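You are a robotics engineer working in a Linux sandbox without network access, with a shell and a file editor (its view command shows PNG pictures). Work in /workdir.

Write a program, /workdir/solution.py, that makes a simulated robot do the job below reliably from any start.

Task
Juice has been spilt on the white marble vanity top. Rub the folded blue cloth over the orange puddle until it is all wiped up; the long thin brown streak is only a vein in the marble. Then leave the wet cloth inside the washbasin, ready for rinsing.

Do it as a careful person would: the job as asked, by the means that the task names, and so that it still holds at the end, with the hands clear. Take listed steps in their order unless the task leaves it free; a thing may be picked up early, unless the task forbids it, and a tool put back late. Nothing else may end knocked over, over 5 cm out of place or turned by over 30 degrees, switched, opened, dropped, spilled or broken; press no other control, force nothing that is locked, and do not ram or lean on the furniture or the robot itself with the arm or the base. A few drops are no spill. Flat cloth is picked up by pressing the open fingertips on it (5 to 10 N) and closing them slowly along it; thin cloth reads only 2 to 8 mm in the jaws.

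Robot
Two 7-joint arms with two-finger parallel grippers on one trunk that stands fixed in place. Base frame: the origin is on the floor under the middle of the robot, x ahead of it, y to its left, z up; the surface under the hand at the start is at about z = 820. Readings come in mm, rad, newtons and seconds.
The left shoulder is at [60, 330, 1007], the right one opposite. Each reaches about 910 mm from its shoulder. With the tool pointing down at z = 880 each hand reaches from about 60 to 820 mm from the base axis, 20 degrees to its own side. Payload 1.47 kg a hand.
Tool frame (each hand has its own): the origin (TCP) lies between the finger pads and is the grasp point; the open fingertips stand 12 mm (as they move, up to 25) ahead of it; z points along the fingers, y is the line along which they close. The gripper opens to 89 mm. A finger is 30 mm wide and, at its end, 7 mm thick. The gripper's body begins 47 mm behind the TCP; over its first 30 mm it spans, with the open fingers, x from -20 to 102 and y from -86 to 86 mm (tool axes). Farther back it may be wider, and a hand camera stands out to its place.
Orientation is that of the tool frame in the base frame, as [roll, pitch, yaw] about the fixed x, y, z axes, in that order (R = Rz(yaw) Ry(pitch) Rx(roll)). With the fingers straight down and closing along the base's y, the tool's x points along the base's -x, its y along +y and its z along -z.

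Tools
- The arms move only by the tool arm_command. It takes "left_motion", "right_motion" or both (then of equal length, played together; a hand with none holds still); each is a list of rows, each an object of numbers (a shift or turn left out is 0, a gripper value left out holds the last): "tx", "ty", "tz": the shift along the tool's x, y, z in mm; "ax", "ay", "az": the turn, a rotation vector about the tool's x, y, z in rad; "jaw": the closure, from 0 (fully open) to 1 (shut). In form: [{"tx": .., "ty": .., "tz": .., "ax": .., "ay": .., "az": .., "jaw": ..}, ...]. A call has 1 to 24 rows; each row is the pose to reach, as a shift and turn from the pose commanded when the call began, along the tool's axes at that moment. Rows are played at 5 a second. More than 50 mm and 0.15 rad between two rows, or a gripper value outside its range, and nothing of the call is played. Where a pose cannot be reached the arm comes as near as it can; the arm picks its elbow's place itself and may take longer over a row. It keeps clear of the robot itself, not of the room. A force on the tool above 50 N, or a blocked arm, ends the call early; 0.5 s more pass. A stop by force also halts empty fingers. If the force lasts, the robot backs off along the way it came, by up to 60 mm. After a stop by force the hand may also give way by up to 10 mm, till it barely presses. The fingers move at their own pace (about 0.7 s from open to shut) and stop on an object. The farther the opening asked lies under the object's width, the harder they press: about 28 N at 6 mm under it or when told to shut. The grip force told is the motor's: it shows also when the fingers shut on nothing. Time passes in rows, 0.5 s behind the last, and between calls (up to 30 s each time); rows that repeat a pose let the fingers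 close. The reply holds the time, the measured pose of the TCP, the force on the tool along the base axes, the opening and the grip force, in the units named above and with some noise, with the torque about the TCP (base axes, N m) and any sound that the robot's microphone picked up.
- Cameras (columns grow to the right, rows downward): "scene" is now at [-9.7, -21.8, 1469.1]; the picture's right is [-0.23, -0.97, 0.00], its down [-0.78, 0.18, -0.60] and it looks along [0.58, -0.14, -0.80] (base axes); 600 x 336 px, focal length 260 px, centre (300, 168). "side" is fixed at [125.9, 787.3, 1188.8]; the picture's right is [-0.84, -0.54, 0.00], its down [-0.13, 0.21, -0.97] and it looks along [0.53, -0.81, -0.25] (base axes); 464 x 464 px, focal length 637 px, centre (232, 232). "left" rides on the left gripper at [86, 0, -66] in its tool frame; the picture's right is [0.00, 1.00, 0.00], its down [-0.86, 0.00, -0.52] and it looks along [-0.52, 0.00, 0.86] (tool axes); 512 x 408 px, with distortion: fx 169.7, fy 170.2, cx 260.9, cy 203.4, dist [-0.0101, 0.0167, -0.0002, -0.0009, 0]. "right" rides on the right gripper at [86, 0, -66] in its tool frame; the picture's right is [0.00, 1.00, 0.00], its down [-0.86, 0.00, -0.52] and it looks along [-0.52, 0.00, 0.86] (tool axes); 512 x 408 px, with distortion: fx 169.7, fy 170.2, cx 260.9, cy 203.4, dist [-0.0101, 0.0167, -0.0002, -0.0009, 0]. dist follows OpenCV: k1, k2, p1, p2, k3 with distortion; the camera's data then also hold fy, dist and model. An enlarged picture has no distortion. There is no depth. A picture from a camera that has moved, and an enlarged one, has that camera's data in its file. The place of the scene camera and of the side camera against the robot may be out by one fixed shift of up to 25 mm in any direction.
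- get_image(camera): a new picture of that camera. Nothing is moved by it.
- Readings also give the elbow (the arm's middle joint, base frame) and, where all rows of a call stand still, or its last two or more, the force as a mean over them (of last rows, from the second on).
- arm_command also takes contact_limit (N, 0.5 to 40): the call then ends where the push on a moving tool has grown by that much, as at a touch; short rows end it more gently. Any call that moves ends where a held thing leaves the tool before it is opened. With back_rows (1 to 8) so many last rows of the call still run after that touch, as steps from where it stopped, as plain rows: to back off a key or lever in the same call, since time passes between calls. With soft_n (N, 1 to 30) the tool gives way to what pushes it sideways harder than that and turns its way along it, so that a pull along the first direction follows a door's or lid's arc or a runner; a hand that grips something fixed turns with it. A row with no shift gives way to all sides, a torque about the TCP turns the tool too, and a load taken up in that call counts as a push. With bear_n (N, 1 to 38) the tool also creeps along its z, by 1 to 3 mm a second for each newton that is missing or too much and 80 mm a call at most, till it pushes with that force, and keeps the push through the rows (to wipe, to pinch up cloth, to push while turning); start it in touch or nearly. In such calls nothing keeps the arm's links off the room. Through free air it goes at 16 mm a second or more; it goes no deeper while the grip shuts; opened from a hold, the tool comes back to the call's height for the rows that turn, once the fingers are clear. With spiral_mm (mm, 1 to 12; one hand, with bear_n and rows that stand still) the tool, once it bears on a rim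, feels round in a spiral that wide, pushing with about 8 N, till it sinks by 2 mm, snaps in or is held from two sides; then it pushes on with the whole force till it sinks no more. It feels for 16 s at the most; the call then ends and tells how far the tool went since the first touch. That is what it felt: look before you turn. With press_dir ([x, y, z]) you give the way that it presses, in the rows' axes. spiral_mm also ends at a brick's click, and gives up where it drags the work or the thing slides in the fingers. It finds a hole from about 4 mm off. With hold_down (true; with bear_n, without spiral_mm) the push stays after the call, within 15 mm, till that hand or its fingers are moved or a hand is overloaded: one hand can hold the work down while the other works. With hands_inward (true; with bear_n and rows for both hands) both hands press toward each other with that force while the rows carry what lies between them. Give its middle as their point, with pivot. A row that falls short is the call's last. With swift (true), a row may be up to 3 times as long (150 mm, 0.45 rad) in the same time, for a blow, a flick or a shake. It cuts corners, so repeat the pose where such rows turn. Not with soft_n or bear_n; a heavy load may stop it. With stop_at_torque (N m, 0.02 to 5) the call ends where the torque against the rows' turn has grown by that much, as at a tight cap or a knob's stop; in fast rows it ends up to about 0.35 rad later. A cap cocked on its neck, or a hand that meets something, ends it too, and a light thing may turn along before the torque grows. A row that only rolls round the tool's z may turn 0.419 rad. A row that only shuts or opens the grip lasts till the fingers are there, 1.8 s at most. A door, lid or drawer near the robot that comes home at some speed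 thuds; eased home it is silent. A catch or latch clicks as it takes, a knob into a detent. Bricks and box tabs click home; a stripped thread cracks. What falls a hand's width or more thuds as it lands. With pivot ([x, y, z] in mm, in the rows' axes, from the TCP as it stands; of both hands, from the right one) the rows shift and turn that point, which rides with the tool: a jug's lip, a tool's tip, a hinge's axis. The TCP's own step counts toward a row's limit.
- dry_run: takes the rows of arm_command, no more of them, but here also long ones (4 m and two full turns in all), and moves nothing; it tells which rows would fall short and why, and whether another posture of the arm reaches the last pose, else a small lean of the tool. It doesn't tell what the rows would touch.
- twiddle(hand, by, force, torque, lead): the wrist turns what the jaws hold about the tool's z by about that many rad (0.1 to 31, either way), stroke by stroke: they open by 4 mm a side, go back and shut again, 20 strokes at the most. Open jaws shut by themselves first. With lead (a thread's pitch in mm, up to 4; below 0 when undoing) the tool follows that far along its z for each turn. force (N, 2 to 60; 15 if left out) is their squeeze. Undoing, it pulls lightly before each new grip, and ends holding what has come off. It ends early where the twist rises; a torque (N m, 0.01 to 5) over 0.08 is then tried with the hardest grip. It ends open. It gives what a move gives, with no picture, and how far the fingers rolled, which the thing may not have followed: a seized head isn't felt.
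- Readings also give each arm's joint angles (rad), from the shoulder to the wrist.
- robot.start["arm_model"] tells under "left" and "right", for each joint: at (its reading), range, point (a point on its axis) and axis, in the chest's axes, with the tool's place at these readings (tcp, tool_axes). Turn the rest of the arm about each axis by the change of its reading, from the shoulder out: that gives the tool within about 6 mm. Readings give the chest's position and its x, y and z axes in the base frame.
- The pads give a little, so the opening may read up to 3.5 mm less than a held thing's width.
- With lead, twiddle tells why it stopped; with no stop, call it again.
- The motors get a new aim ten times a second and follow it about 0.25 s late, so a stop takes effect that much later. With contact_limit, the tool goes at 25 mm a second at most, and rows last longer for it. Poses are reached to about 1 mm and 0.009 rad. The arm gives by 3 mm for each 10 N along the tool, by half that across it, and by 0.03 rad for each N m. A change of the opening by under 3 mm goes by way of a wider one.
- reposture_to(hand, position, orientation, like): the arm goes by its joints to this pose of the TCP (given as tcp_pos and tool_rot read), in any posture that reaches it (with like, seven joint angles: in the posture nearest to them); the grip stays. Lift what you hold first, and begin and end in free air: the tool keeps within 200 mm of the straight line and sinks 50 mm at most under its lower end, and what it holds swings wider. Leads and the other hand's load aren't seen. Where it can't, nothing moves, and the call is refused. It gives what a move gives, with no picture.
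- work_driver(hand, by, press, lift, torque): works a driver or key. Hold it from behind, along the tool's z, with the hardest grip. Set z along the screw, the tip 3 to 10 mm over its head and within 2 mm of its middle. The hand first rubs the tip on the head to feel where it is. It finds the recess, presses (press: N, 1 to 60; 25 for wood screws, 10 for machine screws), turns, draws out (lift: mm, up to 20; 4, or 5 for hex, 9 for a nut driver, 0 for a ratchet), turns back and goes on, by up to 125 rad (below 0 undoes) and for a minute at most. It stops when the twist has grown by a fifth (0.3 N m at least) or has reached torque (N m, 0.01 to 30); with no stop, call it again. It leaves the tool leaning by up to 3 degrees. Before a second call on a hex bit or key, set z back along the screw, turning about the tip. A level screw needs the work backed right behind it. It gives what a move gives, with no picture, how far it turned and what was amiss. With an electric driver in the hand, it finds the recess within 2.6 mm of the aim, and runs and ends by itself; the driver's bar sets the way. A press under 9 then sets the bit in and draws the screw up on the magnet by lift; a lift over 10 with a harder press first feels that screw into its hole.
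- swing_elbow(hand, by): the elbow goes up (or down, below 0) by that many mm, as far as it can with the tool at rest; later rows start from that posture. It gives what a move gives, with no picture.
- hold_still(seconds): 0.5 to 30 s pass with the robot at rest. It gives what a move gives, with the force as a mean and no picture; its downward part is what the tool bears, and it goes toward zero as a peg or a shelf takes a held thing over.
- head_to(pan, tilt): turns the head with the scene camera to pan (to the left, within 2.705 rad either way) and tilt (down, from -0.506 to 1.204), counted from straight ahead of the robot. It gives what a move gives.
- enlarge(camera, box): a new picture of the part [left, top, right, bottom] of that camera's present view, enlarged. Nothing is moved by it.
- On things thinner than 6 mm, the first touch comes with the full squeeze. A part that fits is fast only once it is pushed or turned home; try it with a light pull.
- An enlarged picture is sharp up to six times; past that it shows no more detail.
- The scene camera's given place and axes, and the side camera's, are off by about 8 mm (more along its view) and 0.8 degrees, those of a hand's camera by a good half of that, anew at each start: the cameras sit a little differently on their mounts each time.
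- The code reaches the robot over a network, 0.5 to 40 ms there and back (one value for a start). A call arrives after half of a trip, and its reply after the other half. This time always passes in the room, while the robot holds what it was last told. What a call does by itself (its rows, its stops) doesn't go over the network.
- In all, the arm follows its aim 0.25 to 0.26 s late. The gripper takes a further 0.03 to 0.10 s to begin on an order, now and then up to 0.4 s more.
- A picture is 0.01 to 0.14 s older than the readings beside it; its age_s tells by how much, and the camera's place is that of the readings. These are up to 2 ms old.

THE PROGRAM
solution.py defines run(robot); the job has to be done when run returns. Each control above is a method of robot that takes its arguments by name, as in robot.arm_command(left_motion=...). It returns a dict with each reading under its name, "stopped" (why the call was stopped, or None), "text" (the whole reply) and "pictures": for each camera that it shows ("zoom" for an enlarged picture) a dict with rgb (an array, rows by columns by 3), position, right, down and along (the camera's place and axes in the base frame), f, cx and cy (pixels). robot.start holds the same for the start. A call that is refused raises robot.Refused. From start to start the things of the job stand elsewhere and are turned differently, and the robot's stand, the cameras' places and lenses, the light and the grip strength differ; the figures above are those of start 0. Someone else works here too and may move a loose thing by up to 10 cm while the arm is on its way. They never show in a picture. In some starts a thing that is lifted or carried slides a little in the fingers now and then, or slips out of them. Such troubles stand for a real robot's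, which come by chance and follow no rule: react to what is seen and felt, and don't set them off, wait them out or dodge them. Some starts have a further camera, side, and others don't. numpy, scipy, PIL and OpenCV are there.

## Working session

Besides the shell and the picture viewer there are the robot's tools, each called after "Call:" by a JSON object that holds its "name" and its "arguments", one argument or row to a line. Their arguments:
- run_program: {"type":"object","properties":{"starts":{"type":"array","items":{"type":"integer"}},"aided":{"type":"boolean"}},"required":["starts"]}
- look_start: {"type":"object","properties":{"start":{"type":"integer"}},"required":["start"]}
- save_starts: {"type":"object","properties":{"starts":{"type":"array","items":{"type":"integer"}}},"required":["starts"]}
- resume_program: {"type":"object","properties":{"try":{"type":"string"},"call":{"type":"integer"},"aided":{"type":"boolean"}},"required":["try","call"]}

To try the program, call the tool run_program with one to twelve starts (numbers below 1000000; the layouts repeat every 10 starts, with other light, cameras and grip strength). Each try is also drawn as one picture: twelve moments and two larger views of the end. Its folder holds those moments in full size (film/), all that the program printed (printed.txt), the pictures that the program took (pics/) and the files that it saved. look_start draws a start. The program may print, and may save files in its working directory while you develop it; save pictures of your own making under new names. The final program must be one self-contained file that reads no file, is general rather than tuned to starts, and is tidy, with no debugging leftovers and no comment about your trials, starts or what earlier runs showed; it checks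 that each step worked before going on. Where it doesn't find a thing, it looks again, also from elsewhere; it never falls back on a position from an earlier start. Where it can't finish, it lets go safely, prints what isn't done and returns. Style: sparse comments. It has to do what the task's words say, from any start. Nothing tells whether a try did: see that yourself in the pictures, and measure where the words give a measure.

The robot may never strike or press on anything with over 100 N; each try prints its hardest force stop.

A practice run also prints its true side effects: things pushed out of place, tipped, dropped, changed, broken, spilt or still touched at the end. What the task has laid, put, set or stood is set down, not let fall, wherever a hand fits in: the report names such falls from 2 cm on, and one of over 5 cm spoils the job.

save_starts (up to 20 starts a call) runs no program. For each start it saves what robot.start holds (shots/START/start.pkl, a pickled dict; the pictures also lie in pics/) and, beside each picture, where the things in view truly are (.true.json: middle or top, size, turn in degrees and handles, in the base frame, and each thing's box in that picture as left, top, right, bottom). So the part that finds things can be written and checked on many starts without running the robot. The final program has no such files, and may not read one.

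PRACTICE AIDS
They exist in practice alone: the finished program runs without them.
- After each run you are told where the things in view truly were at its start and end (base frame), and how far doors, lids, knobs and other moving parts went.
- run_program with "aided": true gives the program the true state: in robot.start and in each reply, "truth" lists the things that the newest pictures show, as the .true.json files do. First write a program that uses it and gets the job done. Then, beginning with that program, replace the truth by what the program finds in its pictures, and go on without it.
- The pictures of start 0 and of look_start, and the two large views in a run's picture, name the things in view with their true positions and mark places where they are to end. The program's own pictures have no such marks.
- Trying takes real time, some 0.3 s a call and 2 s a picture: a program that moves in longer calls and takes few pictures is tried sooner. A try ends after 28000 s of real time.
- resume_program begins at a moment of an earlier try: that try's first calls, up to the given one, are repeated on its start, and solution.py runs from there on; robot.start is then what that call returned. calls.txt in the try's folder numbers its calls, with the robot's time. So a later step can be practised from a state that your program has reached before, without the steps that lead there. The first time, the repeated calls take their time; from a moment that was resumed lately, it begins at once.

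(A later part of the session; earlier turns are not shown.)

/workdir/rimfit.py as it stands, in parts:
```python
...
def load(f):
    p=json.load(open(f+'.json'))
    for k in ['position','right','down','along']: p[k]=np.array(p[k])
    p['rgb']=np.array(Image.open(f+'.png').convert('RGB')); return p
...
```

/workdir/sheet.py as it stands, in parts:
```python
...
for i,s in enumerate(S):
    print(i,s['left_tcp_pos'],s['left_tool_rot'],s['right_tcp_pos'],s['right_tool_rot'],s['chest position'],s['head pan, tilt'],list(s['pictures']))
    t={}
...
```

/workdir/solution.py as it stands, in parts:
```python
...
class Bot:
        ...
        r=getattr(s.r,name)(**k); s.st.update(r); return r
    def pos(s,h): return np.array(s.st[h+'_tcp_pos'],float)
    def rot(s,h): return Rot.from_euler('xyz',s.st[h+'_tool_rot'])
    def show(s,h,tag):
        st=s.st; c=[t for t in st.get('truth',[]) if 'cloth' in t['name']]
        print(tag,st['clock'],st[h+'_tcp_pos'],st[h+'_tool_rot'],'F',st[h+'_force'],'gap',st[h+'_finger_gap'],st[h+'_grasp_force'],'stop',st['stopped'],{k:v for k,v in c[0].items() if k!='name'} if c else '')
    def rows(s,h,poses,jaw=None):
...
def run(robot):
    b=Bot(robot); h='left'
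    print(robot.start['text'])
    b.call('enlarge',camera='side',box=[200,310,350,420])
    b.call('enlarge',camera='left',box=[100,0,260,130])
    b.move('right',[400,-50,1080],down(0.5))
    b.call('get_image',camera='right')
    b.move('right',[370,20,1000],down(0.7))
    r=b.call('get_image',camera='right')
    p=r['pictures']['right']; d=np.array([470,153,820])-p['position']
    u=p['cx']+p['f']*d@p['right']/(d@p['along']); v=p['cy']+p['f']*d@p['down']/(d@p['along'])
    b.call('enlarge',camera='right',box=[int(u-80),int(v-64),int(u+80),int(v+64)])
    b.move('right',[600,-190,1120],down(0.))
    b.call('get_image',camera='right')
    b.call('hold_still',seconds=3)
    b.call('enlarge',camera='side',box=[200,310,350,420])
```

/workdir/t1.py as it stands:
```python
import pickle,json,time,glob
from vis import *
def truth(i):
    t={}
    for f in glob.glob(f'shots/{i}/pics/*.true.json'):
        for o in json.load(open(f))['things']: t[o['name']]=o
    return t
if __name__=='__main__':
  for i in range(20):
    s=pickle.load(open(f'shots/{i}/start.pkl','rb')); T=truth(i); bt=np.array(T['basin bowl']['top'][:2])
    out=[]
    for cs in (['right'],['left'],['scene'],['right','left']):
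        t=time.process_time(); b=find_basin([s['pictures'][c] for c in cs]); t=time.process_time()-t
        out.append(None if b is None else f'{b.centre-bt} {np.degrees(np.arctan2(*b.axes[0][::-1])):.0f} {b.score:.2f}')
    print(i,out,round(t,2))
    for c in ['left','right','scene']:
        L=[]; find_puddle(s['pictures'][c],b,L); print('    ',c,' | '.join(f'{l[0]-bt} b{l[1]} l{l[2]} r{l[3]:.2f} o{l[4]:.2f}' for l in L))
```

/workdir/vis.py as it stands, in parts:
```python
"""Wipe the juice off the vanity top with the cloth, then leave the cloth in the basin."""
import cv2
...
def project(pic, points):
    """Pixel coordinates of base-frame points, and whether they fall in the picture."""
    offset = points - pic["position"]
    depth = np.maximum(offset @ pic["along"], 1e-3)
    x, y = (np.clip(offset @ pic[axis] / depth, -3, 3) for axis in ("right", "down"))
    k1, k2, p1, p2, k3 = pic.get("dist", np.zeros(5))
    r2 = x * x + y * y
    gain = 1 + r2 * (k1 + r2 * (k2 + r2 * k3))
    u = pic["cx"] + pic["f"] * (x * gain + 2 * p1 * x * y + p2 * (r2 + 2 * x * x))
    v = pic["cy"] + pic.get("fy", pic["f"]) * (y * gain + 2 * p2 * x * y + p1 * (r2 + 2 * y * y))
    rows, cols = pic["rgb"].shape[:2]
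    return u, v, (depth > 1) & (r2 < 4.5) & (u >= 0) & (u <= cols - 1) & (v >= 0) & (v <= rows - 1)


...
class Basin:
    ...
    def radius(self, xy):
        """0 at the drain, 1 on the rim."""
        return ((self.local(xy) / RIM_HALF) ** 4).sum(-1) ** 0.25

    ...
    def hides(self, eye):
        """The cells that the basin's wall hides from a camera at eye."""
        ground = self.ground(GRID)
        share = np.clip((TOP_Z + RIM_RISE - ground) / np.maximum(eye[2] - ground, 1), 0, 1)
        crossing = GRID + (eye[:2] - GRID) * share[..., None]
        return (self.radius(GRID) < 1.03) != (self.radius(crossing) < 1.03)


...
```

```bash
cd /workdir; cat > main.py <<'E'
"""Wipe the juice off the vanity top with the cloth, then leave the cloth in the basin."""
import cv2
import numpy as np
from scipy import ndimage as ndi
from scipy.signal import fftconvolve
from scipy.spatial.transform import Rotation

TOP_Z = 820.0
RIM_HALF = np.array([185.0, 250.0])
RIM_RISE, FLOOR_RISE, TAP_RISE = 125.0, 18.0, 310.0
CLOTH_RISE = 12.0
CARRY_Z = TOP_Z + RIM_RISE + 145

TOOL_LENGTH, WRIST_OFFSET, WRIST_REACH = 247.0, 76.0, 625.0
PINCH_N, RUB_N = 8.0, 9.0
EMPTY_GAP, FIRM_GAP = 1.5, 7.0
HULL = np.array(
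    [(x, y, -47) for x in (-20, 20) for y in (-86, -43, 0, 43, 86)]
    + [(x, y, z) for x in (-40, 40) for y in (-50, 0, 50) for z in (-80, -130)]
    + [(x, y, z) for x in (70, 104) for y in (-20, 20) for z in (-47, -85)], float)

CELL = 2.5
GRID = np.stack(np.meshgrid(np.arange(120.0, 980.0, CELL), np.arange(-680.0, 780.0, CELL), indexing="ij"), -1)


class Stuck(Exception):
    """The job cannot go on."""


class Slipped(Exception):
    """The cloth is no longer between the fingers."""


# ---- geometry ----

def unit(angle):
    return np.array([np.cos(angle), np.sin(angle)])


def wrap(angle):
    return (angle + np.pi) % (2 * np.pi) - np.pi


def at_height(xy, z):
    xy = np.asarray(xy, float)
    return np.concatenate([xy, np.broadcast_to(z, xy.shape[:-1])[..., None]], -1)


def attitude(heading, lean):
    """Fingers down, the camera's side toward heading, the fingertips swung that way by lean."""
    return Rotation.from_euler("xyz", [np.pi, -lean, heading])


def cell_value(layer, xy):
    index = np.rint((np.asarray(xy) - GRID[0, 0]) / CELL).astype(int)
    index = np.clip(index, 0, np.array(GRID.shape[:2]) - 1)
    return layer[index[..., 0], index[..., 1]]


def distance_to(mask):
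    if not mask.any():
        return np.full(mask.shape, 1e4)
    return ndi.distance_transform_edt(~mask) * CELL


def blobs(mask, min_area):
    """Connected patches of at least min_area (mm2), the largest first."""
    labels, _ = ndi.label(mask)
    areas = np.bincount(labels.ravel()) * CELL ** 2
    return [labels == k for k in np.argsort(-areas) if k and areas[k] >= min_area]


def union(masks):
    return np.any([np.zeros(GRID.shape[:2], bool), *masks], axis=0)


def zigzag(points, heading):
    """Strokes across and then along heading that cover the points, from and to their middle."""
    axes = np.array([unit(heading), unit(heading + np.pi / 2)])
    local = points @ axes.T
    middle = (local.min(0) + local.max(0)) / 2
    half = np.maximum(np.ptp(local, axis=0) / 2, 30)
    path = [(0, 0)]
    for axis in (0, 1):
        lanes = np.linspace(-0.8, 0.8, int(half[axis] / 20) + 2)
        for k, lane in enumerate(lanes):
            path += [np.roll((lane, end * (-1) ** k), axis) for end in (-1, 1)]
    return (middle + np.array(path + [(0, 0)]) * half) @ axes


def subdivide(path, step):
    legs = [np.linspace(a, b, int(np.linalg.norm(b - a) / step) + 2)[1:] for a, b in zip(path, path[1:])]
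    return np.concatenate(legs)


class Basin:
    """A vessel basin whose dark rim is a rounded rectangle, with the tap behind it."""

    def __init__(self, centre, yaw):
        self.centre = np.asarray(centre, float)
        self.axes = np.array([unit(yaw), unit(yaw + np.pi / 2)])

    def local(self, xy):
        return (np.asarray(xy) - self.centre) @ self.axes.T

    def radius(self, xy):
        """0 at the drain, 1 on the rim."""
        return ((self.local(xy) / RIM_HALF) ** 4).sum(-1) ** 0.25

    def covers(self, xy):
        return self.radius(xy) < 1.03

    def ground(self, xy):
        bowl = np.interp(self.radius(xy), [0, 0.6, 0.8, 0.97], [FLOOR_RISE, FLOOR_RISE + 6, 55, RIM_RISE])
        return TOP_Z + bowl * self.covers(xy)

    def tap(self, xy):
        local = self.local(xy)
        return (local[..., 0] > 0.45 * RIM_HALF[0]) & (abs(local[..., 1]) < 50)

    def hides(self, eye):
        """The cells that the basin's wall hides from a camera at eye."""
        ground = self.ground(GRID)
        share = np.clip((TOP_Z + RIM_RISE - ground) / np.maximum(eye[2] - ground, 1), 0, 1)
        return self.covers(GRID) != self.covers(GRID + (eye[:2] - GRID) * share[..., None])


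# ---- vision ----

def project(pic, points):
    """Pixel coordinates of base-frame points, and whether they fall in the picture."""
    offset = points - pic["position"]
    depth = np.maximum(offset @ pic["along"], 1e-3)
    x, y = (np.clip(offset @ pic[axis] / depth, -3, 3) for axis in ("right", "down"))
    k1, k2, p1, p2, k3 = pic.get("dist", np.zeros(5))
    r2 = x * x + y * y
    gain = 1 + r2 * (k1 + r2 * (k2 + r2 * k3))
    u = pic["cx"] + pic["f"] * (x * gain + 2 * p1 * x * y + p2 * (r2 + 2 * x * x))
    v = pic["cy"] + pic.get("fy", pic["f"]) * (y * gain + 2 * p2 * x * y + p1 * (r2 + 2 * y * y))
    rows, cols = pic["rgb"].shape[:2]
    return u, v, (depth > 1) & (r2 < 4.5) & (u >= 0) & (u <= cols - 1) & (v >= 0) & (v <= rows - 1)


def top_view(pic, z, layer):
    """A layer of the picture resampled on GRID at height z, and the cells that it reaches."""
    u, v, seen = project(pic, at_height(GRID, z))
    view = cv2.remap(layer.astype(np.float32), u.astype(np.float32), v.astype(np.float32), cv2.INTER_LINEAR)
    view[~seen] = 0
    return view, seen


def is_blue(rgb):
    rgb = rgb.astype(np.float32)
    return rgb[..., 2] > 1.7 * rgb[..., :2].max(-1) + 12


def find_basin(pics):
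    """Match the rim's outline against the thin dark lines in the pictures."""
    lines = np.zeros(GRID.shape[:2], np.float32)
    for pic in pics:
        grey = cv2.GaussianBlur(pic["rgb"].astype(np.float32).mean(-1), (0, 0), 0.7)
        around = cv2.morphologyEx(grey, cv2.MORPH_CLOSE, np.ones((9, 9)))
        dark = np.clip(((around - grey) / (around + 20) - 0.06) / 0.2, 0, 1) * (around > 50)
        lines = np.maximum(lines, top_view(pic, TOP_Z + RIM_RISE, dark)[0])
    lines = ndi.gaussian_filter(ndi.maximum_filter(lines, 5), 1.5)
    span = np.arange(-120, 121) * CELL
    patch = np.stack(np.meshgrid(span, span, indexing="ij"), -1)
    best, basin = 0.38, None
    for yaw in np.radians(np.arange(-45, 46, 3)):
        radius = Basin((0, 0), yaw).radius(patch)
        ring, inner = abs(radius - 1) < 0.012, abs(radius - 0.88) < 0.03
        score = fftconvolve(lines, ring / ring.sum() - inner / inner.sum(), mode="same")
        if score.max() > best:
            best, basin = score.max(), Basin(GRID.reshape(-1, 2)[score.argmax()], yaw)
    dbg('basin', best, basin and basin.centre, basin and basin.axes[0])  #DBG
    return basin


def find_cloth(pic, basin):
    """The cells under the cloth, on the top or in the basin, with gaps behind the fingers filled."""
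    view, _ = top_view(pic, basin.ground(GRID) + CLOTH_RISE, is_blue(pic["rgb"]))
    parts = blobs((view > 0.5) & ~basin.hides(pic["position"]), 300)
    if not parts or parts[0].sum() * CELL ** 2 < 2500:
        return None
    near = distance_to(parts[0]) < 60
    cells = np.argwhere(union(part for part in parts if (part & near).any()))
    cloth = np.zeros(GRID.shape[:2], np.uint8)
    cv2.fillConvexPoly(cloth, cv2.convexHull(cells[:, ::-1].astype(np.int32)), 1)
    return cloth > 0


class Marble:
    """The colours of the vanity top in one picture, balanced against its own white."""

    def __init__(self, pic, basin):
        view, seen = top_view(pic, TOP_Z, pic["rgb"])
        view = cv2.GaussianBlur(view, (0, 0), 0.7)
        seen = ndi.binary_erosion(seen, iterations=2) & ~basin.covers(GRID) & ~basin.hides(pic["position"])
        grey = view.mean(-1)
        pale = view[seen & (np.ptp(view, axis=-1) < 0.3 * grey) & (grey > 40)]
        white = np.median(pale[pale.sum(1) >= np.median(pale.sum(1))], axis=0) if len(pale) else 255
        r, g, b = np.moveaxis(view / white, -1, 0)
        self.seen = seen & ndi.binary_erosion((r > 0.3) & ~is_blue(view), iterations=2)
        self.orange = (r - b) / (r + b + 0.05) * self.seen
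        self.redness = (r - g) / np.maximum(r - b, 0.02)

    def patches(self):
        """Strongly orange patches with their breadth; the vein is thinner and yellower."""
        for blob in blobs(ndi.binary_opening(self.orange > 0.17, iterations=2), 800):
            blob = ndi.binary_fill_holes(blob)
            breadth = 2 * distance_to(~blob).max()
            if breadth > 24 and np.median(self.redness[blob]) > 0.42:
                yield blob, breadth

    def puddle(self):
        """The broad, roundish patch that is wholly in view; a wooden brush is narrow and long."""
        for blob, breadth in self.patches():
            length = max(cv2.minAreaRect(GRID[blob].astype(np.float32))[1])
            in_view = self.seen[ndi.binary_dilation(blob, iterations=2)].mean() > 0.97
            if in_view and breadth > 55 and length < 1.7 * breadth:
                return blob
        return None


# ---- robot ----

class Hand:
    def __init__(self, robot, readings, name):
        self.robot, self.readings, self.name = robot, readings, name
        model = readings["arm_model"][name]
        self.shoulder = np.add(readings["chest position"], model["point"][0])
        self.side = np.sign(self.shoulder[1])
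        self.roll_sign = -np.sign(np.dot(model["axis"][6], model["tool_axes"][2]))
        self.holding = False

    @property
    def pos(self):
        return np.array(self.readings[self.name + "_tcp_pos"], float)

    @property
    def rot(self):
        return Rotation.from_euler("xyz", self.readings[self.name + "_tool_rot"])

    @property
    def gap(self):
        return self.readings[self.name + "_finger_gap"]

    def angles(self):
        x = self.rot.apply([1, 0, 0])
        return np.arctan2(x[1], x[0]), np.arcsin(x[2])

    def bearing(self, xy):
        """The heading that points away from the shoulder."""
        return np.arctan2(xy[1] - self.shoulder[1], xy[0] - self.shoulder[0])

    def reaches(self, pos, heading, lean):
        along = attitude(heading, lean).apply([0, 0, 1])
        span = pos - TOOL_LENGTH * along - self.shoulder
        axial = span @ along
        return np.hypot(axial, np.linalg.norm(span - axial * along) - WRIST_OFFSET) <= WRIST_REACH

    def least_lean(self, pos, heading, most=0.7):
        return next((a for a in np.arange(0, most, 0.04) if self.reaches(pos, heading, a)), None)

    def picture(self):
        return self.robot.get_image(camera=self.name)["pictures"][self.name]

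    def play(self, rows, **options):
        reply = self.robot.arm_command(**{self.name + "_motion": rows}, **options)
        self.readings.update(reply)
        dbg('  play', len(rows), list(options), self.readings['clock'], self.pos, np.degrees(self.angles()).round(), 'F', self.readings[self.name + '_force'], 'gap', self.gap, 'elbow', self.readings[self.name + '_elbow'], 'j', self.readings[self.name + '_joint angles'][3::3], reply['stopped'])  #DBG
        if self.holding and (reply["stopped"] or self.gap < FIRM_GAP):
            self.check_hold()
        return reply["stopped"]

    def check_hold(self):
        self.readings.update(self.robot.hold_still(seconds=0.5))
        pic = self.picture()
        between = [(x, 0, z) for x in (0, 15, 25) for z in (0, 10, 20)]
        u, v, _ = project(pic, self.pos + self.rot.apply(between))
        dbg('  hold?', self.gap, is_blue(pic["rgb"])[v.astype(int), u.astype(int)].mean())  #DBG
        if self.gap < EMPTY_GAP or not is_blue(pic["rgb"])[v.astype(int), u.astype(int)].any():
            self.holding = False
            raise Slipped

    def row(self, pos, rot):
        back = self.rot.inv()
        values = [*back.apply(pos - self.pos), *(back * rot).as_rotvec()]
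        return dict(zip(("tx", "ty", "tz", "ax", "ay", "az"), map(float, values)))

    def move(self, pos, heading=None, lean=None, step=35.0):
        """Go straight through free air, turning the way that keeps the wrist joint in range."""
        now = np.r_[self.pos, self.angles()]
        goal = np.r_[pos, now[3], now[4] if lean is None else lean]
        if heading is not None:
            roll = self.readings[self.name + "_joint angles"][6]
            turns = wrap(heading - now[3]) + 2 * np.pi * np.array([0, -1, 1])
            goal[3] += turns[np.argmin(abs(roll + self.roll_sign * turns))]
        count = int(max(np.linalg.norm((goal - now)[:3]) / step, np.hypot(*(goal - now)[3:]) / 0.12)) + 1
        poses = np.linspace(now, goal, count + 1)[1:]
        for part in np.array_split(poses, (count - 1) // 24 + 1):
            stopped = self.play([self.row(p[:3], attitude(*p[3:])) for p in part])
            if stopped:
                raise Stuck(f"the {self.name} arm was {stopped}")
        if np.linalg.norm(self.pos - goal[:3]) > 25:
            raise Stuck(f"the {self.name} hand does not reach {goal[:3].round()}")

    def touch_down(self, lowest, force):
        """Sink until something pushes back with force; False if nothing does above lowest."""
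        while self.pos[2] > lowest + 3:
            depths = np.arange(5.0, min(self.pos[2] - lowest, 115) + 5, 5)
            before = self.pos[2]
            if self.play([self.row(self.pos - [0, 0, d], self.rot) for d in depths], contact_limit=force):
                return True
            if self.pos[2] > before - 1:
                break
        return False

    def bear(self, rows, force):
        down = self.rot.inv().apply([0, 0, -1])
        return self.play(rows, bear_n=force, press_dir=[float(c) for c in down])

    def pinch(self, force):
        self.bear([{"tz": 0.0}] * 4, force)
        self.bear([{"jaw": k / 10} for k in range(1, 11)] + [{"jaw": 1.0}] * 2, force)

    def rub(self, path, force):
        points = subdivide(np.vstack([self.pos[:2], path]), 20)
        for part in np.array_split(points, (len(points) - 1) // 24 + 1):
            if self.bear([self.row(np.r_[p, self.pos[2]], self.rot) for p in part], force):
                return

    def open(self):
        self.holding = False
        closure = 1 - self.gap / 89
        if closure > 0.05:
            self.play([{"jaw": float(min(closure, 1) * share)} for share in (0.75, 0.5, 0.25, 0)])

    def back_out(self):
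        """Draw back along the fingers until all below them is clear of the rim."""
        rise = CARRY_Z - self.pos[2]
        if rise > 10:
            along = self.rot.apply([0, 0, 1])
            self.move(self.pos + along * rise / along[2], step=25)

    def park(self):
        self.back_out()
        self.move(self.shoulder * [0, 1, 0] + [370, -20 * self.side, CARRY_Z + 25], lean=0)


# ---- the job ----

class Job:
    def __init__(self, robot):
        self.robot = robot
        readings = dict(robot.start)
        self.hands = [Hand(robot, readings, name) for name in ("left", "right")]
        self.hand = None
        self.basin = self.puddle = self.cloth = self.marks = None
        self.things = union([])
        self.wiped = self.laid = False

    def take(self, hand):
        """Make hand the working one, with the other out of its way."""
        if hand is not self.hand:
            next(other for other in self.hands if other is not hand).park()
            self.hand = hand

    def views(self):
        """Pictures from the hands where they are, then from other places, then from the head."""
        for hand in self.hands:
            hand.back_out()
            yield hand.picture()
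        for hand in self.hands:
            self.take(hand)
            for x, y in ((480, 180), (450, 380), (330, 230)):
                hand.move([x, y * hand.side, CARRY_Z + 10], 0.0, 0.45)
                yield hand.picture()
        self.hand.park()
        for pan in (0.0, 0.5, -0.5):
            self.robot.head_to(pan=pan, tilt=0.85)
            yield self.robot.get_image(camera="scene")["pictures"]["scene"]

    def survey(self):
        pics = [self.robot.start["pictures"][hand.name] for hand in self.hands]
        self.take(self.hands[0])
        pics.append(self.hands[1].picture())
        more = self.views()
        while True:
            self.basin = self.basin or find_basin(pics)
            for pic in pics if self.basin else []:
                marble = Marble(pic, self.basin)
                self.puddle = marble.puddle()
                if self.puddle is not None:
                    self.note_things(marble)
                    dbg('puddle', GRID[self.puddle].mean(0), 'things', self.things.sum())  #DBG
                    return
            pics.append(next(more, None))
            if pics[-1] is None:
                raise Stuck("the puddle was not found" if self.basin else "the basin was not found")

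    def note_things(self, marble):
        """Keep track of the loose wooden things that the hand and the cloth must not push."""
        found = union(blob for blob, _ in marble.patches() if not (blob & self.puddle).any())
        self.things = found | (self.things & ~marble.seen)

    def skyline(self):
        """The height that the hand's body has to stay above, with a margin to the sides."""
        height = np.maximum(self.basin.ground(GRID), TOP_Z + 45 * self.things)
        height[self.basin.tap(GRID)] = TOP_Z + TAP_RISE
        return ndi.maximum_filter(height, 15)

    @staticmethod
    def fits(skyline, pos, heading, lean):
        body = pos + attitude(heading, lean).apply(HULL)
        return bool((body[:, 2] > cell_value(skyline, body[:, :2]) + 5).all())

    def locate_cloth(self):
        for pic in self.views():
            cloth = find_cloth(pic, self.basin)
            if cloth is not None:
                return cloth
        raise Stuck("the cloth was not found")

    def plan_pinch(self, cloth, hands):
        """The hand and pose nearest to the cloth's middle that are in reach and clear of everything."""
        skyline, middle = self.skyline(), GRID[cloth].mean(0)
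        edge = np.radians(cv2.minAreaRect(GRID[cloth].astype(np.float32))[2])
        inner = distance_to(~cloth)
        spots = np.vstack([middle, GRID[::4, ::4][inner[::4, ::4] > min(25, inner.max() / 2)]])
        options = []
        for hand in hands:
            for k in range(16):
                heading = wrap(edge + k * np.pi / 8)
                turn = abs(wrap(heading - hand.bearing(middle)))
                if turn < 1.8:
                    extra = 15 * turn + 15 * (k % 4 > 0) + 40 * (hand is not self.hand)
                    options += [(np.linalg.norm(spot - middle) + extra, hand, spot, heading) for spot in spots]
        for _, hand, spot, heading in sorted(options, key=lambda option: option[0]):
            tips = spot + np.outer([-48, 48], unit(heading + np.pi / 2))
            ground = self.basin.ground(tips)
            pos = np.r_[spot, ground.max() + 20]
            if np.ptp(ground) > 20 or cell_value(self.things, tips).any():
                continue
            lean = hand.least_lean(pos + [0, 0, 70], heading, most=0.45)
            if lean is not None and self.fits(skyline, pos, heading, lean):
                return hand, pos, heading, lean
        raise Stuck("no hand can get at the cloth")

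    def approach_cloth(self, hands):
        """Come down on the cloth in stages, looking at each whether it still lies there."""
        cloth = self.locate_cloth()
        for _ in range(6):
            hand, pos, heading, lean = self.plan_pinch(cloth, hands)
            dbg('plan', hand.name, pos.round(), np.degrees([heading, lean]).round(), 'cloth', GRID[cloth].mean(0).round(), cloth.sum() * CELL ** 2)  #DBG
            self.take(hand)
            along = attitude(heading, lean).apply([0, 0, 1])
            high = pos + along * (max(TOP_Z + RIM_RISE + 60, pos[2] + 100) - pos[2]) / along[2]
            hand.open()
            hand.move(np.r_[hand.pos[:2], max(hand.pos[2], high[2])])
            hand.move(high, heading, max(lean, hand.least_lean(high, heading) or 0))
            planned = GRID[cloth].mean(0)
            for stage, slack in (("high", 12), ("low", 25), ("touch", 35)):
                if stage == "low":
                    hand.move(pos + [0, 0, 55], heading, lean, step=20)
                elif stage == "touch" and not hand.touch_down(TOP_Z + 5, 4):
                    raise Stuck("nothing was felt under the fingers")
                seen = find_cloth(hand.picture(), self.basin)
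                dbg(' ', stage, None if seen is None else (GRID[seen].mean(0).round(), seen.sum() * CELL ** 2))  #DBG
                if seen is None or np.linalg.norm(GRID[seen].mean(0) - planned) > slack:
                    break
            else:
                return
            if stage != "high":
                hand.move(high, step=25)
                seen = find_cloth(hand.picture(), self.basin)
            cloth = self.locate_cloth() if seen is None else seen
        raise Stuck("the hand could not be placed on the cloth")

    def pick_up(self, hands):
        for attempt in range(4):
            self.approach_cloth(hands)
            hand = self.hand
            hand.pinch(PINCH_N + min(attempt, 2))
            if hand.gap > (FIRM_GAP if attempt < 2 else EMPTY_GAP):
                hand.holding = True
                return
            hand.open()
        raise Stuck("the cloth could not be pinched up")

    def inspect(self):
        """A sharp look at the spill's place, with the cloth held off to the side."""
        hand, middle = self.hand, GRID[self.puddle].mean(0)
        zone = distance_to(self.puddle) < 70
        hand.move(np.r_[hand.pos[:2], max(hand.pos[2], TOP_Z + 200)], step=25)
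        for forward, aside in ((-40, 200), (-70, 250), (0, 160)):
            hand.move(np.r_[middle + [forward, aside * hand.side], TOP_Z + 230], 0.0, 0.0, step=30)
            pic = hand.picture()
            self.note_things(Marble(pic, self.basin))
            u, v, seen = project(pic, at_height(GRID[zone], TOP_Z))
            box = [int(f(c[seen])) for f in (np.min, np.max) for c in (u, v)]
            marble = Marble(self.robot.enlarge(camera=hand.name, box=box)["pictures"]["zoom"], self.basin)
            dbg('inspect', box, marble.seen[self.puddle].mean(), marble.seen[zone].mean(), 'things', self.things.sum(), 'orange max/mean', marble.orange[self.puddle].max().round(3), marble.orange[self.puddle].mean().round(3))  #DBG
            if marble.seen[self.puddle].mean() > 0.98 and marble.seen[zone].mean() > 0.8:
                return marble
        raise Stuck("the spill's place cannot be seen")

    def juice_left(self):
        marble = self.inspect()
        if self.marks is None:
            closer = marble.puddle()
            self.puddle = self.puddle if closer is None else closer
            self.marks = distance_to((marble.orange > 0.04) & (distance_to(self.puddle) > 15)) < 12
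        juice = (marble.orange > 0.07) & (distance_to(self.puddle) < 110)
        dbg('  outside max', (marble.orange * (distance_to(self.puddle) < 110) * ~self.marks).max().round(3))  #DBG
        return union(blobs(juice & ~self.marks & (distance_to(self.things) > 15), 15))

    def rub_over(self, juice):
        hand, skyline = self.hand, self.skyline()
        crowded = distance_to(self.things | self.basin.covers(GRID)) < 90
        nearest_free = GRID[tuple(ndi.distance_transform_edt(crowded, return_indices=True)[1])]
        bearing = hand.bearing(GRID[juice].mean(0))
        for heading in bearing + hand.side * np.array([0.5, 0.9, 0.1, 1.3, -0.4, 1.7, -0.9]):
            path = cell_value(nearest_free, zigzag(GRID[juice], heading))
            if all(self.fits(skyline, np.r_[p, TOP_Z + 35], heading, 0) for p in path):
                break
        else:
            raise Stuck("there is no room for the hand at the puddle")
        dbg('rub', np.degrees(heading).round(), path.tolist())  #DBG
        hand.move(np.r_[path[0], TOP_Z + 190], heading, 0, step=30)
        hand.move(np.r_[path[0], TOP_Z + 70], step=15)
        if not hand.touch_down(TOP_Z + 10, 5):
            raise Stuck("the top was not felt under the cloth")
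        hand.bear([{"tz": 0.0}] * 4, RUB_N)
        hand.rub(path[1:], RUB_N)

    def wipe(self):
        juice = self.juice_left()
        for _ in range(5):
            if not juice.any():
                break
            dbg('juice', juice.sum() * CELL ** 2, GRID[juice].mean(0))  #DBG
            self.rub_over(juice)
            juice = self.juice_left()
        self.wiped = not juice.any()

    def plan_laying(self):
        """A pose on the basin's floor, as near to the drain as reach, rim and tap allow."""
        hand, skyline = self.hand, self.skyline()
        heading = hand.bearing(self.basin.centre)
        for short in (20, 30, 40, 55, 70):
            pos = np.r_[self.basin.centre - short * unit(heading), TOP_Z + FLOOR_RISE + 35]
            for lean in np.arange(0.3, 0.67, 0.04):
                if hand.reaches(pos, heading, lean) and self.fits(skyline, pos, heading, lean):
                    return pos, heading, lean
        return None

    def set_down(self):
        hand = self.hand
        if not hand.touch_down(TOP_Z + 10, 4):
            raise Stuck("nothing was felt under the cloth")
        hand.open()
        hand.back_out()

    def lay_in_basin(self, pos, heading, lean):
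        hand = self.hand
        dbg('lay', pos.round(), np.degrees([heading, lean]).round())  #DBG
        along = attitude(heading, lean).apply([0, 0, 1])
        hand.move(np.r_[hand.pos[:2], CARRY_Z], step=25)
        hand.move(pos + along * (CARRY_Z - pos[2]) / along[2], heading, lean, step=30)
        hand.move(pos - along * 50, step=15)
        dbg_pics(self.robot)  #DBG
        hand.move(pos - along * 50 * [1, 1, 0] * 0.3 + [0, 0, 25], step=8)
        self.set_down()

    def cloth_in_basin(self):
        radius = self.basin.radius(GRID[self.locate_cloth()])
        dbg('in basin', radius.mean().round(2), radius.max().round(2))  #DBG
        return radius.max() < 0.95 and radius.mean() < 0.65

    def work(self):
        self.survey()
        hands = self.hands
        for _ in range(6):
            try:
                self.pick_up(hands)
                if not self.wiped:
                    self.wipe()
                plan = self.plan_laying()
                if plan is None:
                    self.hand.move(np.r_[GRID[self.puddle].mean(0), TOP_Z + 90], lean=0, step=20)
                    self.set_down()
                    hands = [hand for hand in self.hands if hand is not self.hand]
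                    continue
                self.lay_in_basin(*plan)
            except Slipped:
                print("The cloth slipped out of the fingers; looking for it.")
                self.hand.open()
                continue
            self.laid = self.cloth_in_basin()
            if self.laid:
                return

    def finish(self):
        """Put down what is still held, and take the hand away."""
        hand = self.hand
        if hand is None:
            return
        if hand.holding:
            hand.holding = False
            hand.touch_down(TOP_Z + 10, 4)
        hand.open()
        hand.park()


def run(robot):
    job = Job(robot)
    for step in (job.work, job.finish):
        try:
            step()
        except (Stuck, robot.Refused) as reason:
            print(f"Had to stop: {reason}.")
    dbg_pics(robot)  #DBG
    if not job.wiped:
        print("Not done: the juice is not all wiped up.")
    if not job.laid:
        print("Not done: the cloth is not in the basin.")
    if job.wiped and job.laid:
        print("Done: the juice is wiped up and the cloth lies in the basin.")
def dbg(*a): print(*a)  #DBG
def dbg_pics(robot):  #DBG
    for c in ('side', 'scene'):  #DBG
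        try: robot.get_image(camera=c)  #DBG
        except robot.Refused: pass  #DBG
E
cp main.py solution.py
cat > t2.py <<'E'
import pickle,numpy as np,time
import main as m
from t1 import truth
class R:
    Refused=KeyError
for i in range(20):
    r=R(); r.start=s=pickle.load(open(f'shots/{i}/start.pkl','rb')); T=truth(i)
    j=m.Job(r); j.hand=j.hands[0]
    j.basin=m.find_basin([s['pictures'][c] for c in('left','right')])
    mar=m.Marble(s['pictures']['left'],j.basin); j.puddle=mar.puddle(); j.note_things(mar)
    c=m.find_cloth(s['pictures']['left'],j.basin)
    t=time.process_time(); h,p,hd,l=j.plan_pinch(c,j.hands); t=time.process_time()-t
    pl=j.plan_laying()
    print(i,(m.GRID[c].mean(0)-T['microfibre cloth']['centre'][:2]).round(),c.sum()*6.25,j.things.sum(),h.name,p.round(),np.degrees([hd,l]).round(),round(t,2),'lay',(pl[0][:2]-j.basin.centre).round(),np.degrees(pl[1:]).round(),[x.roll_sign for x in j.hands],np.round(j.hand.angles(),2))
print(m.attitude(0.3,0.5).as_matrix().T.round(2))
E
python t2.py | grep -v ^basin
```

```text
0 [-12.   7.] 32618.75 649 left [683. 261. 840.] [0. 0.] 0.17 lay [-24.  18.] [-37.  36.] [np.float64(1.0), np.float64(-1.0)] [ 3.14 -0.  ]
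1 [ 3. -6.] 34100.0 597 left [598. 198. 840.] [0. 0.] 0.16 lay [-14.  14.] [-44.  24.] [np.float64(1.0), np.float64(-1.0)] [3.14 0.  ]
2 [-10.  -5.] 33018.75 550 left [585. 249. 840.] [0. 0.] 0.12 lay [-15.  13.] [-42.  17.] [np.float64(1.0), np.float64(-1.0)] [-3.14 -0.  ]
3 [-2. -1.] 37500.0 799 left [643. 203. 840.] [2. 0.] 0.13 lay [-15.  13.] [-42.  38.] [np.float64(1.0), np.float64(-1.0)] [-3.14 -0.  ]
4 [-3.  1.] 34956.25 719 left [642. 205. 840.] [2. 0.] 0.18 lay [-15.  13.] [-42.  36.] [np.float64(1.0), np.float64(-1.0)] [3.14 0.  ]
5 [0. 7.] 37243.75 744 left [645. 211. 840.] [2. 0.] 0.17 lay [-15.  13.] [-42.  33.] [np.float64(1.0), np.float64(-1.0)] [-3.14  0.  ]
6 [-6. -6.] 35593.75 682 left [639. 198. 840.] [0. 0.] 0.15 lay [-15.  14.] [-43.  33.] [np.float64(1.0), np.float64(-1.0)] [-3.14  0.  ]
7 [-5. -4.] 34225.0 660 left [640. 200. 840.] [0. 0.] 0.16 lay [-15.  14.] [-43.  36.] [np.float64(1.0), np.float64(-1.0)] [-3.14  0.  ]
8 [ 2. -4.] 37343.75 755 left [697. 250. 840.] [3. 0.] 0.2 lay [-16.  12.] [-37.  38.] [np.float64(1.0), np.float64(-1.0)] [3.14 0.  ]
9 [-11.   3.] 34587.5 678 left [584. 157. 840.] [0. 0.] 0.18 lay [-14.  14.] [-46.  36.] [np.float64(1.0), np.float64(-1.0)] [3.14 0.  ]
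10 [-6. -3.] 36700.0 574 left [689. 251. 840.] [0. 0.] 0.2 lay [-16.  12.] [-38.  36.] [np.float64(1.0), np.float64(-1.0)] [-3.14 -0.  ]
11 [4. 3.] 35643.75 650 left [599. 207. 840.] [0. 0.] 0.12 lay [-14.  14.] [-45.  24.] [np.float64(1.0), np.float64(-1.0)] [3.14 0.  ]
12 [-7. -7.] 35218.75 255 left [588. 247. 840.] [3. 0.] 0.12 lay [-15.  13.] [-42.  19.] [np.float64(1.0), np.float64(-1.0)] [3.14 0.  ]
13 [ 2. -3.] 37156.25 773 left [647. 201. 840.] [2. 0.] 0.12 lay [-15.  13.] [-42.  36.] [np.float64(1.0), np.float64(-1.0)] [3.14 0.  ]
14 [-3. -2.] 35650.0 712 left [642. 202. 840.] [0. 0.] 0.12 lay [-15.  13.] [-42.  36.] [np.float64(1.0), np.float64(-1.0)] [-3.14  0.  ]
15 [-1.  9.] 37550.0 833 left [644. 213. 840.] [0. 0.] 0.12 lay [-15.  13.] [-42.  33.] [np.float64(1.0), np.float64(-1.0)] [-3.14 -0.  ]
16 [-0. -3.] 36925.0 684 left [645. 201. 840.] [2. 0.] 0.12 lay [-22.  20.] [-42.  36.] [np.float64(1.0), np.float64(-1.0)] [-3.14  0.  ]
17 [-2. -0.] 37356.25 697 left [643. 204. 840.] [0. 0.] 0.13 lay [-15.  13.] [-42.  38.] [np.float64(1.0), np.float64(-1.0)] [3.14 0.  ]
18 [-4.  2.] 36087.5 726 left [691. 256. 840.] [4. 0.] 0.13 lay [-24.  18.] [-37.  38.] [np.float64(1.0), np.float64(-1.0)] [3.14 0.  ]
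19 [-7.  3.] 35037.5 0 left [588. 157. 840.] [0. 0.] 0.12 lay [-14.  15.] [-47.  33.] [np.float64(1.0), np.float64(-1.0)] [3.14 0.  ]
[[ 0.84  0.26  0.48]
 [ 0.3  -0.96  0.  ]
 [ 0.46  0.14 -0.88]]
```

Call:
{"name": "run_program", "arguments": {
  "starts": [0,9,2]
}}

```text
start 0: the program ran to its end; ended at 80 s after 46 calls; force stops 0; side effects: none; picture: runs/005_start0/film.png
truly, at the start (base frame, mm): microfibre cloth middle [695.0, 254.0, 827.0]; basin bowl top [740.0, -190.0, 838.0], turned -90.0 degrees; nail brush middle [500.0, 611.0, 837.0], turned -90.0 degrees; middle vanity drawer middle [417.0, 260.0, 733.0], slid to 0.0 (shut 0.0, open 300.0); right vanity drawer middle [416.0, -279.0, 732.0], slid to 0.0 (shut 0.0, open 300.0)
truly, at the end (base frame, mm): microfibre cloth middle [733.0, -180.0, 860.0]; basin bowl top [740.0, -190.0, 838.0], turned -90.0 degrees; right vanity drawer middle [416.0, -279.0, 732.0], slid to 0.0 (shut 0.0, open 300.0); middle vanity drawer middle [417.0, 260.0, 733.0], slid to 0.0 (shut 0.0, open 300.0); nail brush middle [500.0, 611.0, 837.0], turned -90.0 degrees
truly, parts that move: middle vanity drawer slides from 0 (shut) to 300 (open) mm: 0 at the start, 0 to 0 on the way, 0 at the end; right vanity drawer slides from 0 (shut) to 300 (open) mm: 0 at the start, 0 to 0 on the way, 0 at the end; tap lever turns from 0 (shut) to 24 (open) degrees: -0 at the start, -0 to -0 on the way, -0 at the end; tap temperature collar turns from -45 (shut) to 45 (open) degrees: -0 at the start, -0 to -0 on the way, -0 at the end; spray trigger turns from 0 (shut) to 24 (open) degrees: -0 at the start, -0 to -0 on the way, -0 at the end
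0] j [2.267, 0.447] stopped in row 7 (left hand): the force on the tool changed by as much as was asked; the commanded pose now lies on the row's line, as far along as the tool got
  hold? 16.3 1.0
  play 4 ['bear_n', 'press_dir'] 39.5 [471.2 145.  865.1] [5. 0.] F [0.2, 0.0, 8.3] gap 16.3 elbow [122.4, 285.4, 1295.2] j [2.272, 0.443] None
  play 23 ['bear_n', 'press_dir'] 44.6 [481.5 144.8 862. ] [5. 0.] F [0.3, -2.7, 8.5] gap 16.3 elbow [123.6, 257.2, 1290.5] j [2.238, 0.346] None
  play 22 ['bear_n', 'press_dir'] 49.5 [512.  138.1 862.2] [5. 0.] F [-0.2, -3.4, 7.1] gap 16.3 elbow [130.2, 210.4, 1273.1] j [2.105, 0.188] None
  play 22 ['bear_n', 'press_dir'] 54.4 [469.5 150.3 861.1] [5. 0.] F [-3.0, 2.9, 11.1] gap 16.3 elbow [106.9, 244.1, 1288.1] j [2.272, 0.286] None
  play 7 [] 56.3 [ 468.1  148.1 1015.4] [5. 0.] F [-0.5, -0.9, -1.1] gap 16.3 elbow [117.8, 391.9, 1294.8] j [2.009, 0.744] None
  play 8 [] 58.4 [ 429.4  354.1 1050.5] [0. 0.] F [0.4, -0.3, -1.1] gap 16.3 elbow [42.7, 518.1, 1237.2] j [2.124, 0.511] None
inspect [313, 43, 484, 192] 1.0 0.9003105590062112 things 616 orange max/mean 0.004 -0.002
  outside max 0.03
lay [ 721. -172.  873.] [-37.  38.]
  play 2 [] 60.4 [ 430.8  353.2 1091. ] [-0.  0.] F [-0.5, -0.4, 0.0] gap 16.3 elbow [46.8, 513.2, 1243.6] j [2.004, 0.49] None
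  play 16 [] 64.3 [ 589.1  -69.2 1091.3] [-37.  38.] F [-0.7, 0.1, -1.4] gap 15.9 elbow [198.1, 330.6, 1270.8] j [1.723, 0.379] None
  play 15 [] 67.8 [ 696.2 -154.3  913.6] [-37.  38.] F [-0.4, 0.2, -0.1] gap 15.9 elbow [314.6, 243.0, 1134.8] j [1.194, 0.496] None
  play 4 [] 69.1 [ 712.9 -165.8  898.1] [-37.  38.] F [-0.6, 0.7, 0.3] gap 15.9 elbow [319.6, 224.1, 1109.4] j [1.04, 0.44] None
  play 14 ['contact_limit'] 70.7 [ 712.9 -166.8  885.7] [-37.  38.] F [-0.8, 0.6, 2.5] gap 15.9 elbow [317.8, 222.0, 1105.8] j [1.042, 0.449] stopped in row 5 (left hand): the force on the tool changed by as much as was asked; the commanded pose now lies on the row's line, as far along as the tool got
  hold? 15.9 1.0
  play 4 [] 73.8 [ 712.2 -166.5  883.5] [-37.  38.] F [-0.2, -0.4, 0.3] gap 88.8 elbow [317.8, 222.0, 1105.8] j [1.045, 0.452] None
  play 11 [] 76.5 [ 584.   -67.8 1089.6] [-37.  38.] F [0.0, 0.0, 0.2] gap 88.8 elbow [187.3, 326.3, 1277.9] j [1.751, 0.354] None
in basin 0.27 0.59
  play 13 [] 80.1 [ 370.8  312.4 1116.2] [-37.   0.] F [0.0, 0.1, 0.3] gap 88.8 elbow [37.8, 531.4, 1221.0] j [2.068, 0.035] None
Done: the juice is wiped up and the cloth lies in the basin.

start 9: the program ran to its end; ended at 47 s after 28 calls; force stops 0; side effects: blue cloth was laid on the spill, not wiped over it; picture: runs/005_start9/film.png
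truly, at the start (base frame, mm): microfibre cloth middle [595.0, 154.0, 827.0]; basin bowl top [640.0, -290.0, 838.0], turned -90.0 degrees; right vanity drawer middle [316.0, -379.0, 732.0], slid to 0.0 (shut 0.0, open 300.0); middle vanity drawer middle [317.0, 160.0, 733.0], slid to 0.0 (shut 0.0, open 300.0); nail brush middle [236.0, 400.0, 837.0], turned -90.0 degrees; tap lever middle [850.0, -272.0, 1093.0], turned to -0.0 degrees (shut 0.0, open 24.0)
truly, at the end (base frame, mm): microfibre cloth middle [322.0, 255.0, 841.0]; basin bowl top [640.0, -290.0, 838.0], turned -90.0 degrees; nail brush middle [236.0, 400.0, 837.0], turned -90.0 degrees; right vanity drawer middle [316.0, -379.0, 732.0], slid to 0.0 (shut 0.0, open 300.0); middle vanity drawer middle [317.0, 160.0, 733.0], slid to 0.0 (shut 0.0, open 300.0)
truly, parts that move: right vanity drawer slides from 0 (shut) to 300 (open) mm: 0 at the start, 0 to 0 on the way, 0 at the end; middle vanity drawer slides from 0 (shut) to 300 (open) mm: 0 at the start, 0 to 0 on the way, 0 at the end; tap lever turns from 0 (shut) to 24 (open) degrees: -0 at the start, -0 to -0 on the way, -0 at the end; left vanity drawer slides from 0 (shut) to 220 (open) mm: 0 at the start, 0 to 0 on the way, 0 at the end
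  play 1 [] 14.1 [ 585.5  155.7 1006.9] [ 0. -0.] F [0.7, -0.7, -0.5] gap 88.8 elbow [175.9, 270.8, 1275.3] j [1.592, 0.265] None
  play 1 [] 14.8 [ 599.7  156.3 1004.9] [-0.  0.] F [0.0, 0.8, 0.7] gap 88.8 elbow [187.6, 263.5, 1270.0] j [1.529, 0.227] None
  high (array([600., 156.]), np.float64(35206.25))
  play 6 [] 16.9 [597.7 154.7 895. ] [-0. -0.] F [-0.2, 0.2, -0.3] gap 88.8 elbow [203.0, 251.9, 1254.5] j [1.745, 0.209] None
  low (array([600., 154.]), np.float64(35306.25))
  play 14 ['contact_limit'] 20.4 [597.8 153.2 842.7] [-0.  0.] F [1.0, 0.1, 3.0] gap 89.0 elbow [218.2, 240.0, 1243.4] j [1.799, 0.192] stopped in row 13 (left hand): the force on the tool changed by as much as was asked; the commanded pose now lies on the row's line, as far along as the tool got
  touch (array([600., 152.]), np.float64(36031.25))
  play 4 ['bear_n', 'press_dir'] 22.1 [598.1 153.3 840.6] [-0.  0.] F [-1.2, 0.8, 6.9] gap 89.0 elbow [217.9, 242.1, 1242.8] j [1.803, 0.192] None
  play 12 ['bear_n', 'press_dir'] 26.6 [599.3 152.5 854.1] [0. 1.] F [-0.4, -0.2, 7.2] gap 18.5 elbow [213.0, 244.3, 1248.9] j [1.794, 0.201] None
  play 7 [] 28.7 [ 598.8  153.7 1014.6] [0. 0.] F [-0.8, 0.0, 0.0] gap 18.3 elbow [188.0, 265.7, 1269.6] j [1.506, 0.248] None
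  play 10 [] 31.3 [ 326.1  250.  1048.7] [0. 0.] F [-0.6, -0.3, -1.3] gap 18.1 elbow [-59.1, 430.8, 1262.0] j [2.403, 0.457] None
inspect [311, 43, 484, 194] 1.0 0.9255367747830059 things 728 orange max/mean 0.374 0.287
  outside max 0.374
juice 6706.25 [375.04659832  46.94547996]
Had to stop: there is no room for the hand at the puddle.
  play 23 ['contact_limit'] 37.5 [323.  250.3 934.7] [0. 0.] F [0.2, -0.9, -0.7] gap 18.1 elbow [-55.3, 424.7, 1266.5] j [2.714, 0.464] None
  play 21 ['contact_limit'] 41.3 [324.4 249.6 865.4] [0. 0.] F [-1.7, 0.7, 2.4] gap 18.2 elbow [-24.7, 407.7, 1280.1] j [2.845, 0.471] stopped in row 16 (left hand): the force on the tool changed by as much as was asked; the commanded pose now lies on the row's line, as far along as the tool got
  play 4 [] 43.4 [323.9 250.4 864.2] [0. 0.] F [-0.5, -0.9, 0.2] gap 88.7 elbow [-27.4, 404.3, 1280.6] j [2.847, 0.469] None
  play 10 [] 45.9 [ 323.7  248.  1092. ] [0. 0.] F [-0.4, -0.2, -1.2] gap 88.7 elbow [-58.2, 425.9, 1262.4] j [2.271, 0.456] None
  play 3 [] 47.1 [ 369.5  310.9 1113.4] [ 0. -0.] F [0.2, 0.0, 0.1] gap 88.7 elbow [-32.5, 414.8, 1274.3] j [2.121, 0.288] None
Not done: the juice is not all wiped up.
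Not done: the cloth is not in the basin.

start 2: the program ran to its end; ended at 82 s after 49 calls; force stops 0; side effects: none; picture: runs/005_start2/film.png
truly, at the start (base frame, mm): microfibre cloth middle [595.0, 254.0, 827.0]; basin bowl top [640.0, -190.0, 838.0], turned -90.0 degrees; right vanity drawer middle [316.0, -279.0, 732.0], slid to 0.0 (shut 0.0, open 300.0); middle vanity drawer middle [317.0, 260.0, 733.0], slid to 0.0 (shut 0.0, open 300.0)
truly, at the end (base frame, mm): microfibre cloth middle [618.0, -178.0, 860.0]; basin bowl top [640.0, -190.0, 838.0], turned -90.0 degrees; right vanity drawer middle [316.0, -279.0, 732.0], slid to 0.0 (shut 0.0, open 300.0); middle vanity drawer middle [317.0, 260.0, 733.0], slid to 0.0 (shut 0.0, open 300.0)
truly, parts that move: right vanity drawer slides from 0 (shut) to 300 (open) mm: 0 at the start, 0 to 0 on the way, 0 at the end; middle vanity drawer slides from 0 (shut) to 300 (open) mm: 0 at the start, 0 to 0 on the way, 0 at the end; tap lever turns from 0 (shut) to 24 (open) degrees: -0 at the start, -0 to -0 on the way, -0 at the end; tap temperature collar turns from -45 (shut) to 45 (open) degrees: -0 at the start, -0 to -0 on the way, -0 at the end; spray trigger turns from 0 (shut) to 24 (open) degrees: -0 at the start, -0 to -0 on the way, -0 at the end
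4] j [2.601, 0.548] stopped in row 7 (left hand): the force on the tool changed by as much as was asked; the commanded pose now lies on the row's line, as far along as the tool got
  hold? 16.5 1.0
  play 4 ['bear_n', 'press_dir'] 41.5 [369.7 152.7 864.2] [-0.  1.] F [-0.5, 2.2, 8.2] gap 16.5 elbow [54.8, 346.0, 1305.7] j [2.604, 0.55] None
  play 23 ['bear_n', 'press_dir'] 46.6 [383.4 149.9 860.2] [-0.  0.] F [0.2, -4.9, 7.4] gap 16.5 elbow [65.0, 330.6, 1306.8] j [2.566, 0.511] None
  play 22 ['bear_n', 'press_dir'] 51.5 [411.9 138.  860.5] [-0.  0.] F [0.1, -1.9, 6.0] gap 16.5 elbow [87.1, 314.0, 1306.2] j [2.457, 0.49] None
  play 22 ['bear_n', 'press_dir'] 56.5 [368.9 156.3 859.4] [-0.  0.] F [-3.6, 2.8, 10.4] gap 16.5 elbow [53.0, 338.6, 1304.3] j [2.608, 0.513] None
  play 7 [] 58.4 [ 370.9  154.8 1016.1] [-0.  0.] F [0.7, 0.7, -0.2] gap 16.5 elbow [1.2, 366.7, 1298.0] j [2.3, 0.51] None
  play 7 [] 60.3 [ 329.8  355.3 1047. ] [-0.  0.] F [-0.5, 0.0, -1.7] gap 16.5 elbow [-95.4, 400.5, 1251.5] j [2.417, 0.138] None
inspect [310, 39, 481, 191] 1.0 0.9529834426741643 things 561 orange max/mean 0.004 -0.0
  outside max 0.022
lay [ 618. -177.  873.] [-42.  17.]
  play 2 [] 62.3 [ 330.   356.8 1093.1] [0. 0.] F [0.3, 0.0, 0.5] gap 16.5 elbow [-83.5, 395.9, 1258.7] j [2.272, 0.131] None
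  play 19 [] 66.8 [ 568.2 -129.5 1088.7] [-42.  17.] F [0.1, -0.3, -0.6] gap 16.1 elbow [205.9, 204.0, 1231.2] j [1.058, 0.023] None
  play 12 [] 69.7 [ 606.3 -168.8  921.2] [-42.  17.] F [-0.6, -0.2, -0.2] gap 16.1 elbow [244.7, 165.9, 1174.8] j [1.127, 0.016] None
  play 4 [] 71.1 [ 616.8 -173.8  900.5] [-42.  17.] F [0.3, 1.0, 1.3] gap 16.1 elbow [253.0, 162.0, 1161.4] j [1.068, 0.01] None
  play 15 ['contact_limit'] 72.8 [ 615.  -173.6  885.7] [-43.  18.] F [-0.4, 0.2, 1.7] gap 16.1 elbow [253.8, 161.8, 1158.8] j [1.103, 0.012] stopped in row 6 (left hand): the force on the tool changed by as much as was asked; the commanded pose now lies on the row's line, as far along as the tool got
  hold? 16.1 1.0
  play 4 [] 76.1 [ 614.1 -172.7  884.9] [-42.  17.] F [0.0, 0.1, -0.2] gap 88.5 elbow [251.0, 160.1, 1160.0] j [1.103, 0.014] None
  play 9 [] 78.4 [ 568.7 -129.1 1086.7] [-42.  17.] F [0.0, -0.8, 0.2] gap 88.5 elbow [205.0, 205.5, 1231.5] j [1.066, 0.012] None
in basin 0.26 0.57
  play 14 [] 82.1 [ 370.8  310.5 1111.8] [-42.   0.] F [0.3, -0.6, 0.2] gap 88.5 elbow [-40.8, 385.5, 1279.8] j [2.128, -0.536] None
Done: the juice is wiped up and the cloth lies in the basin.
```

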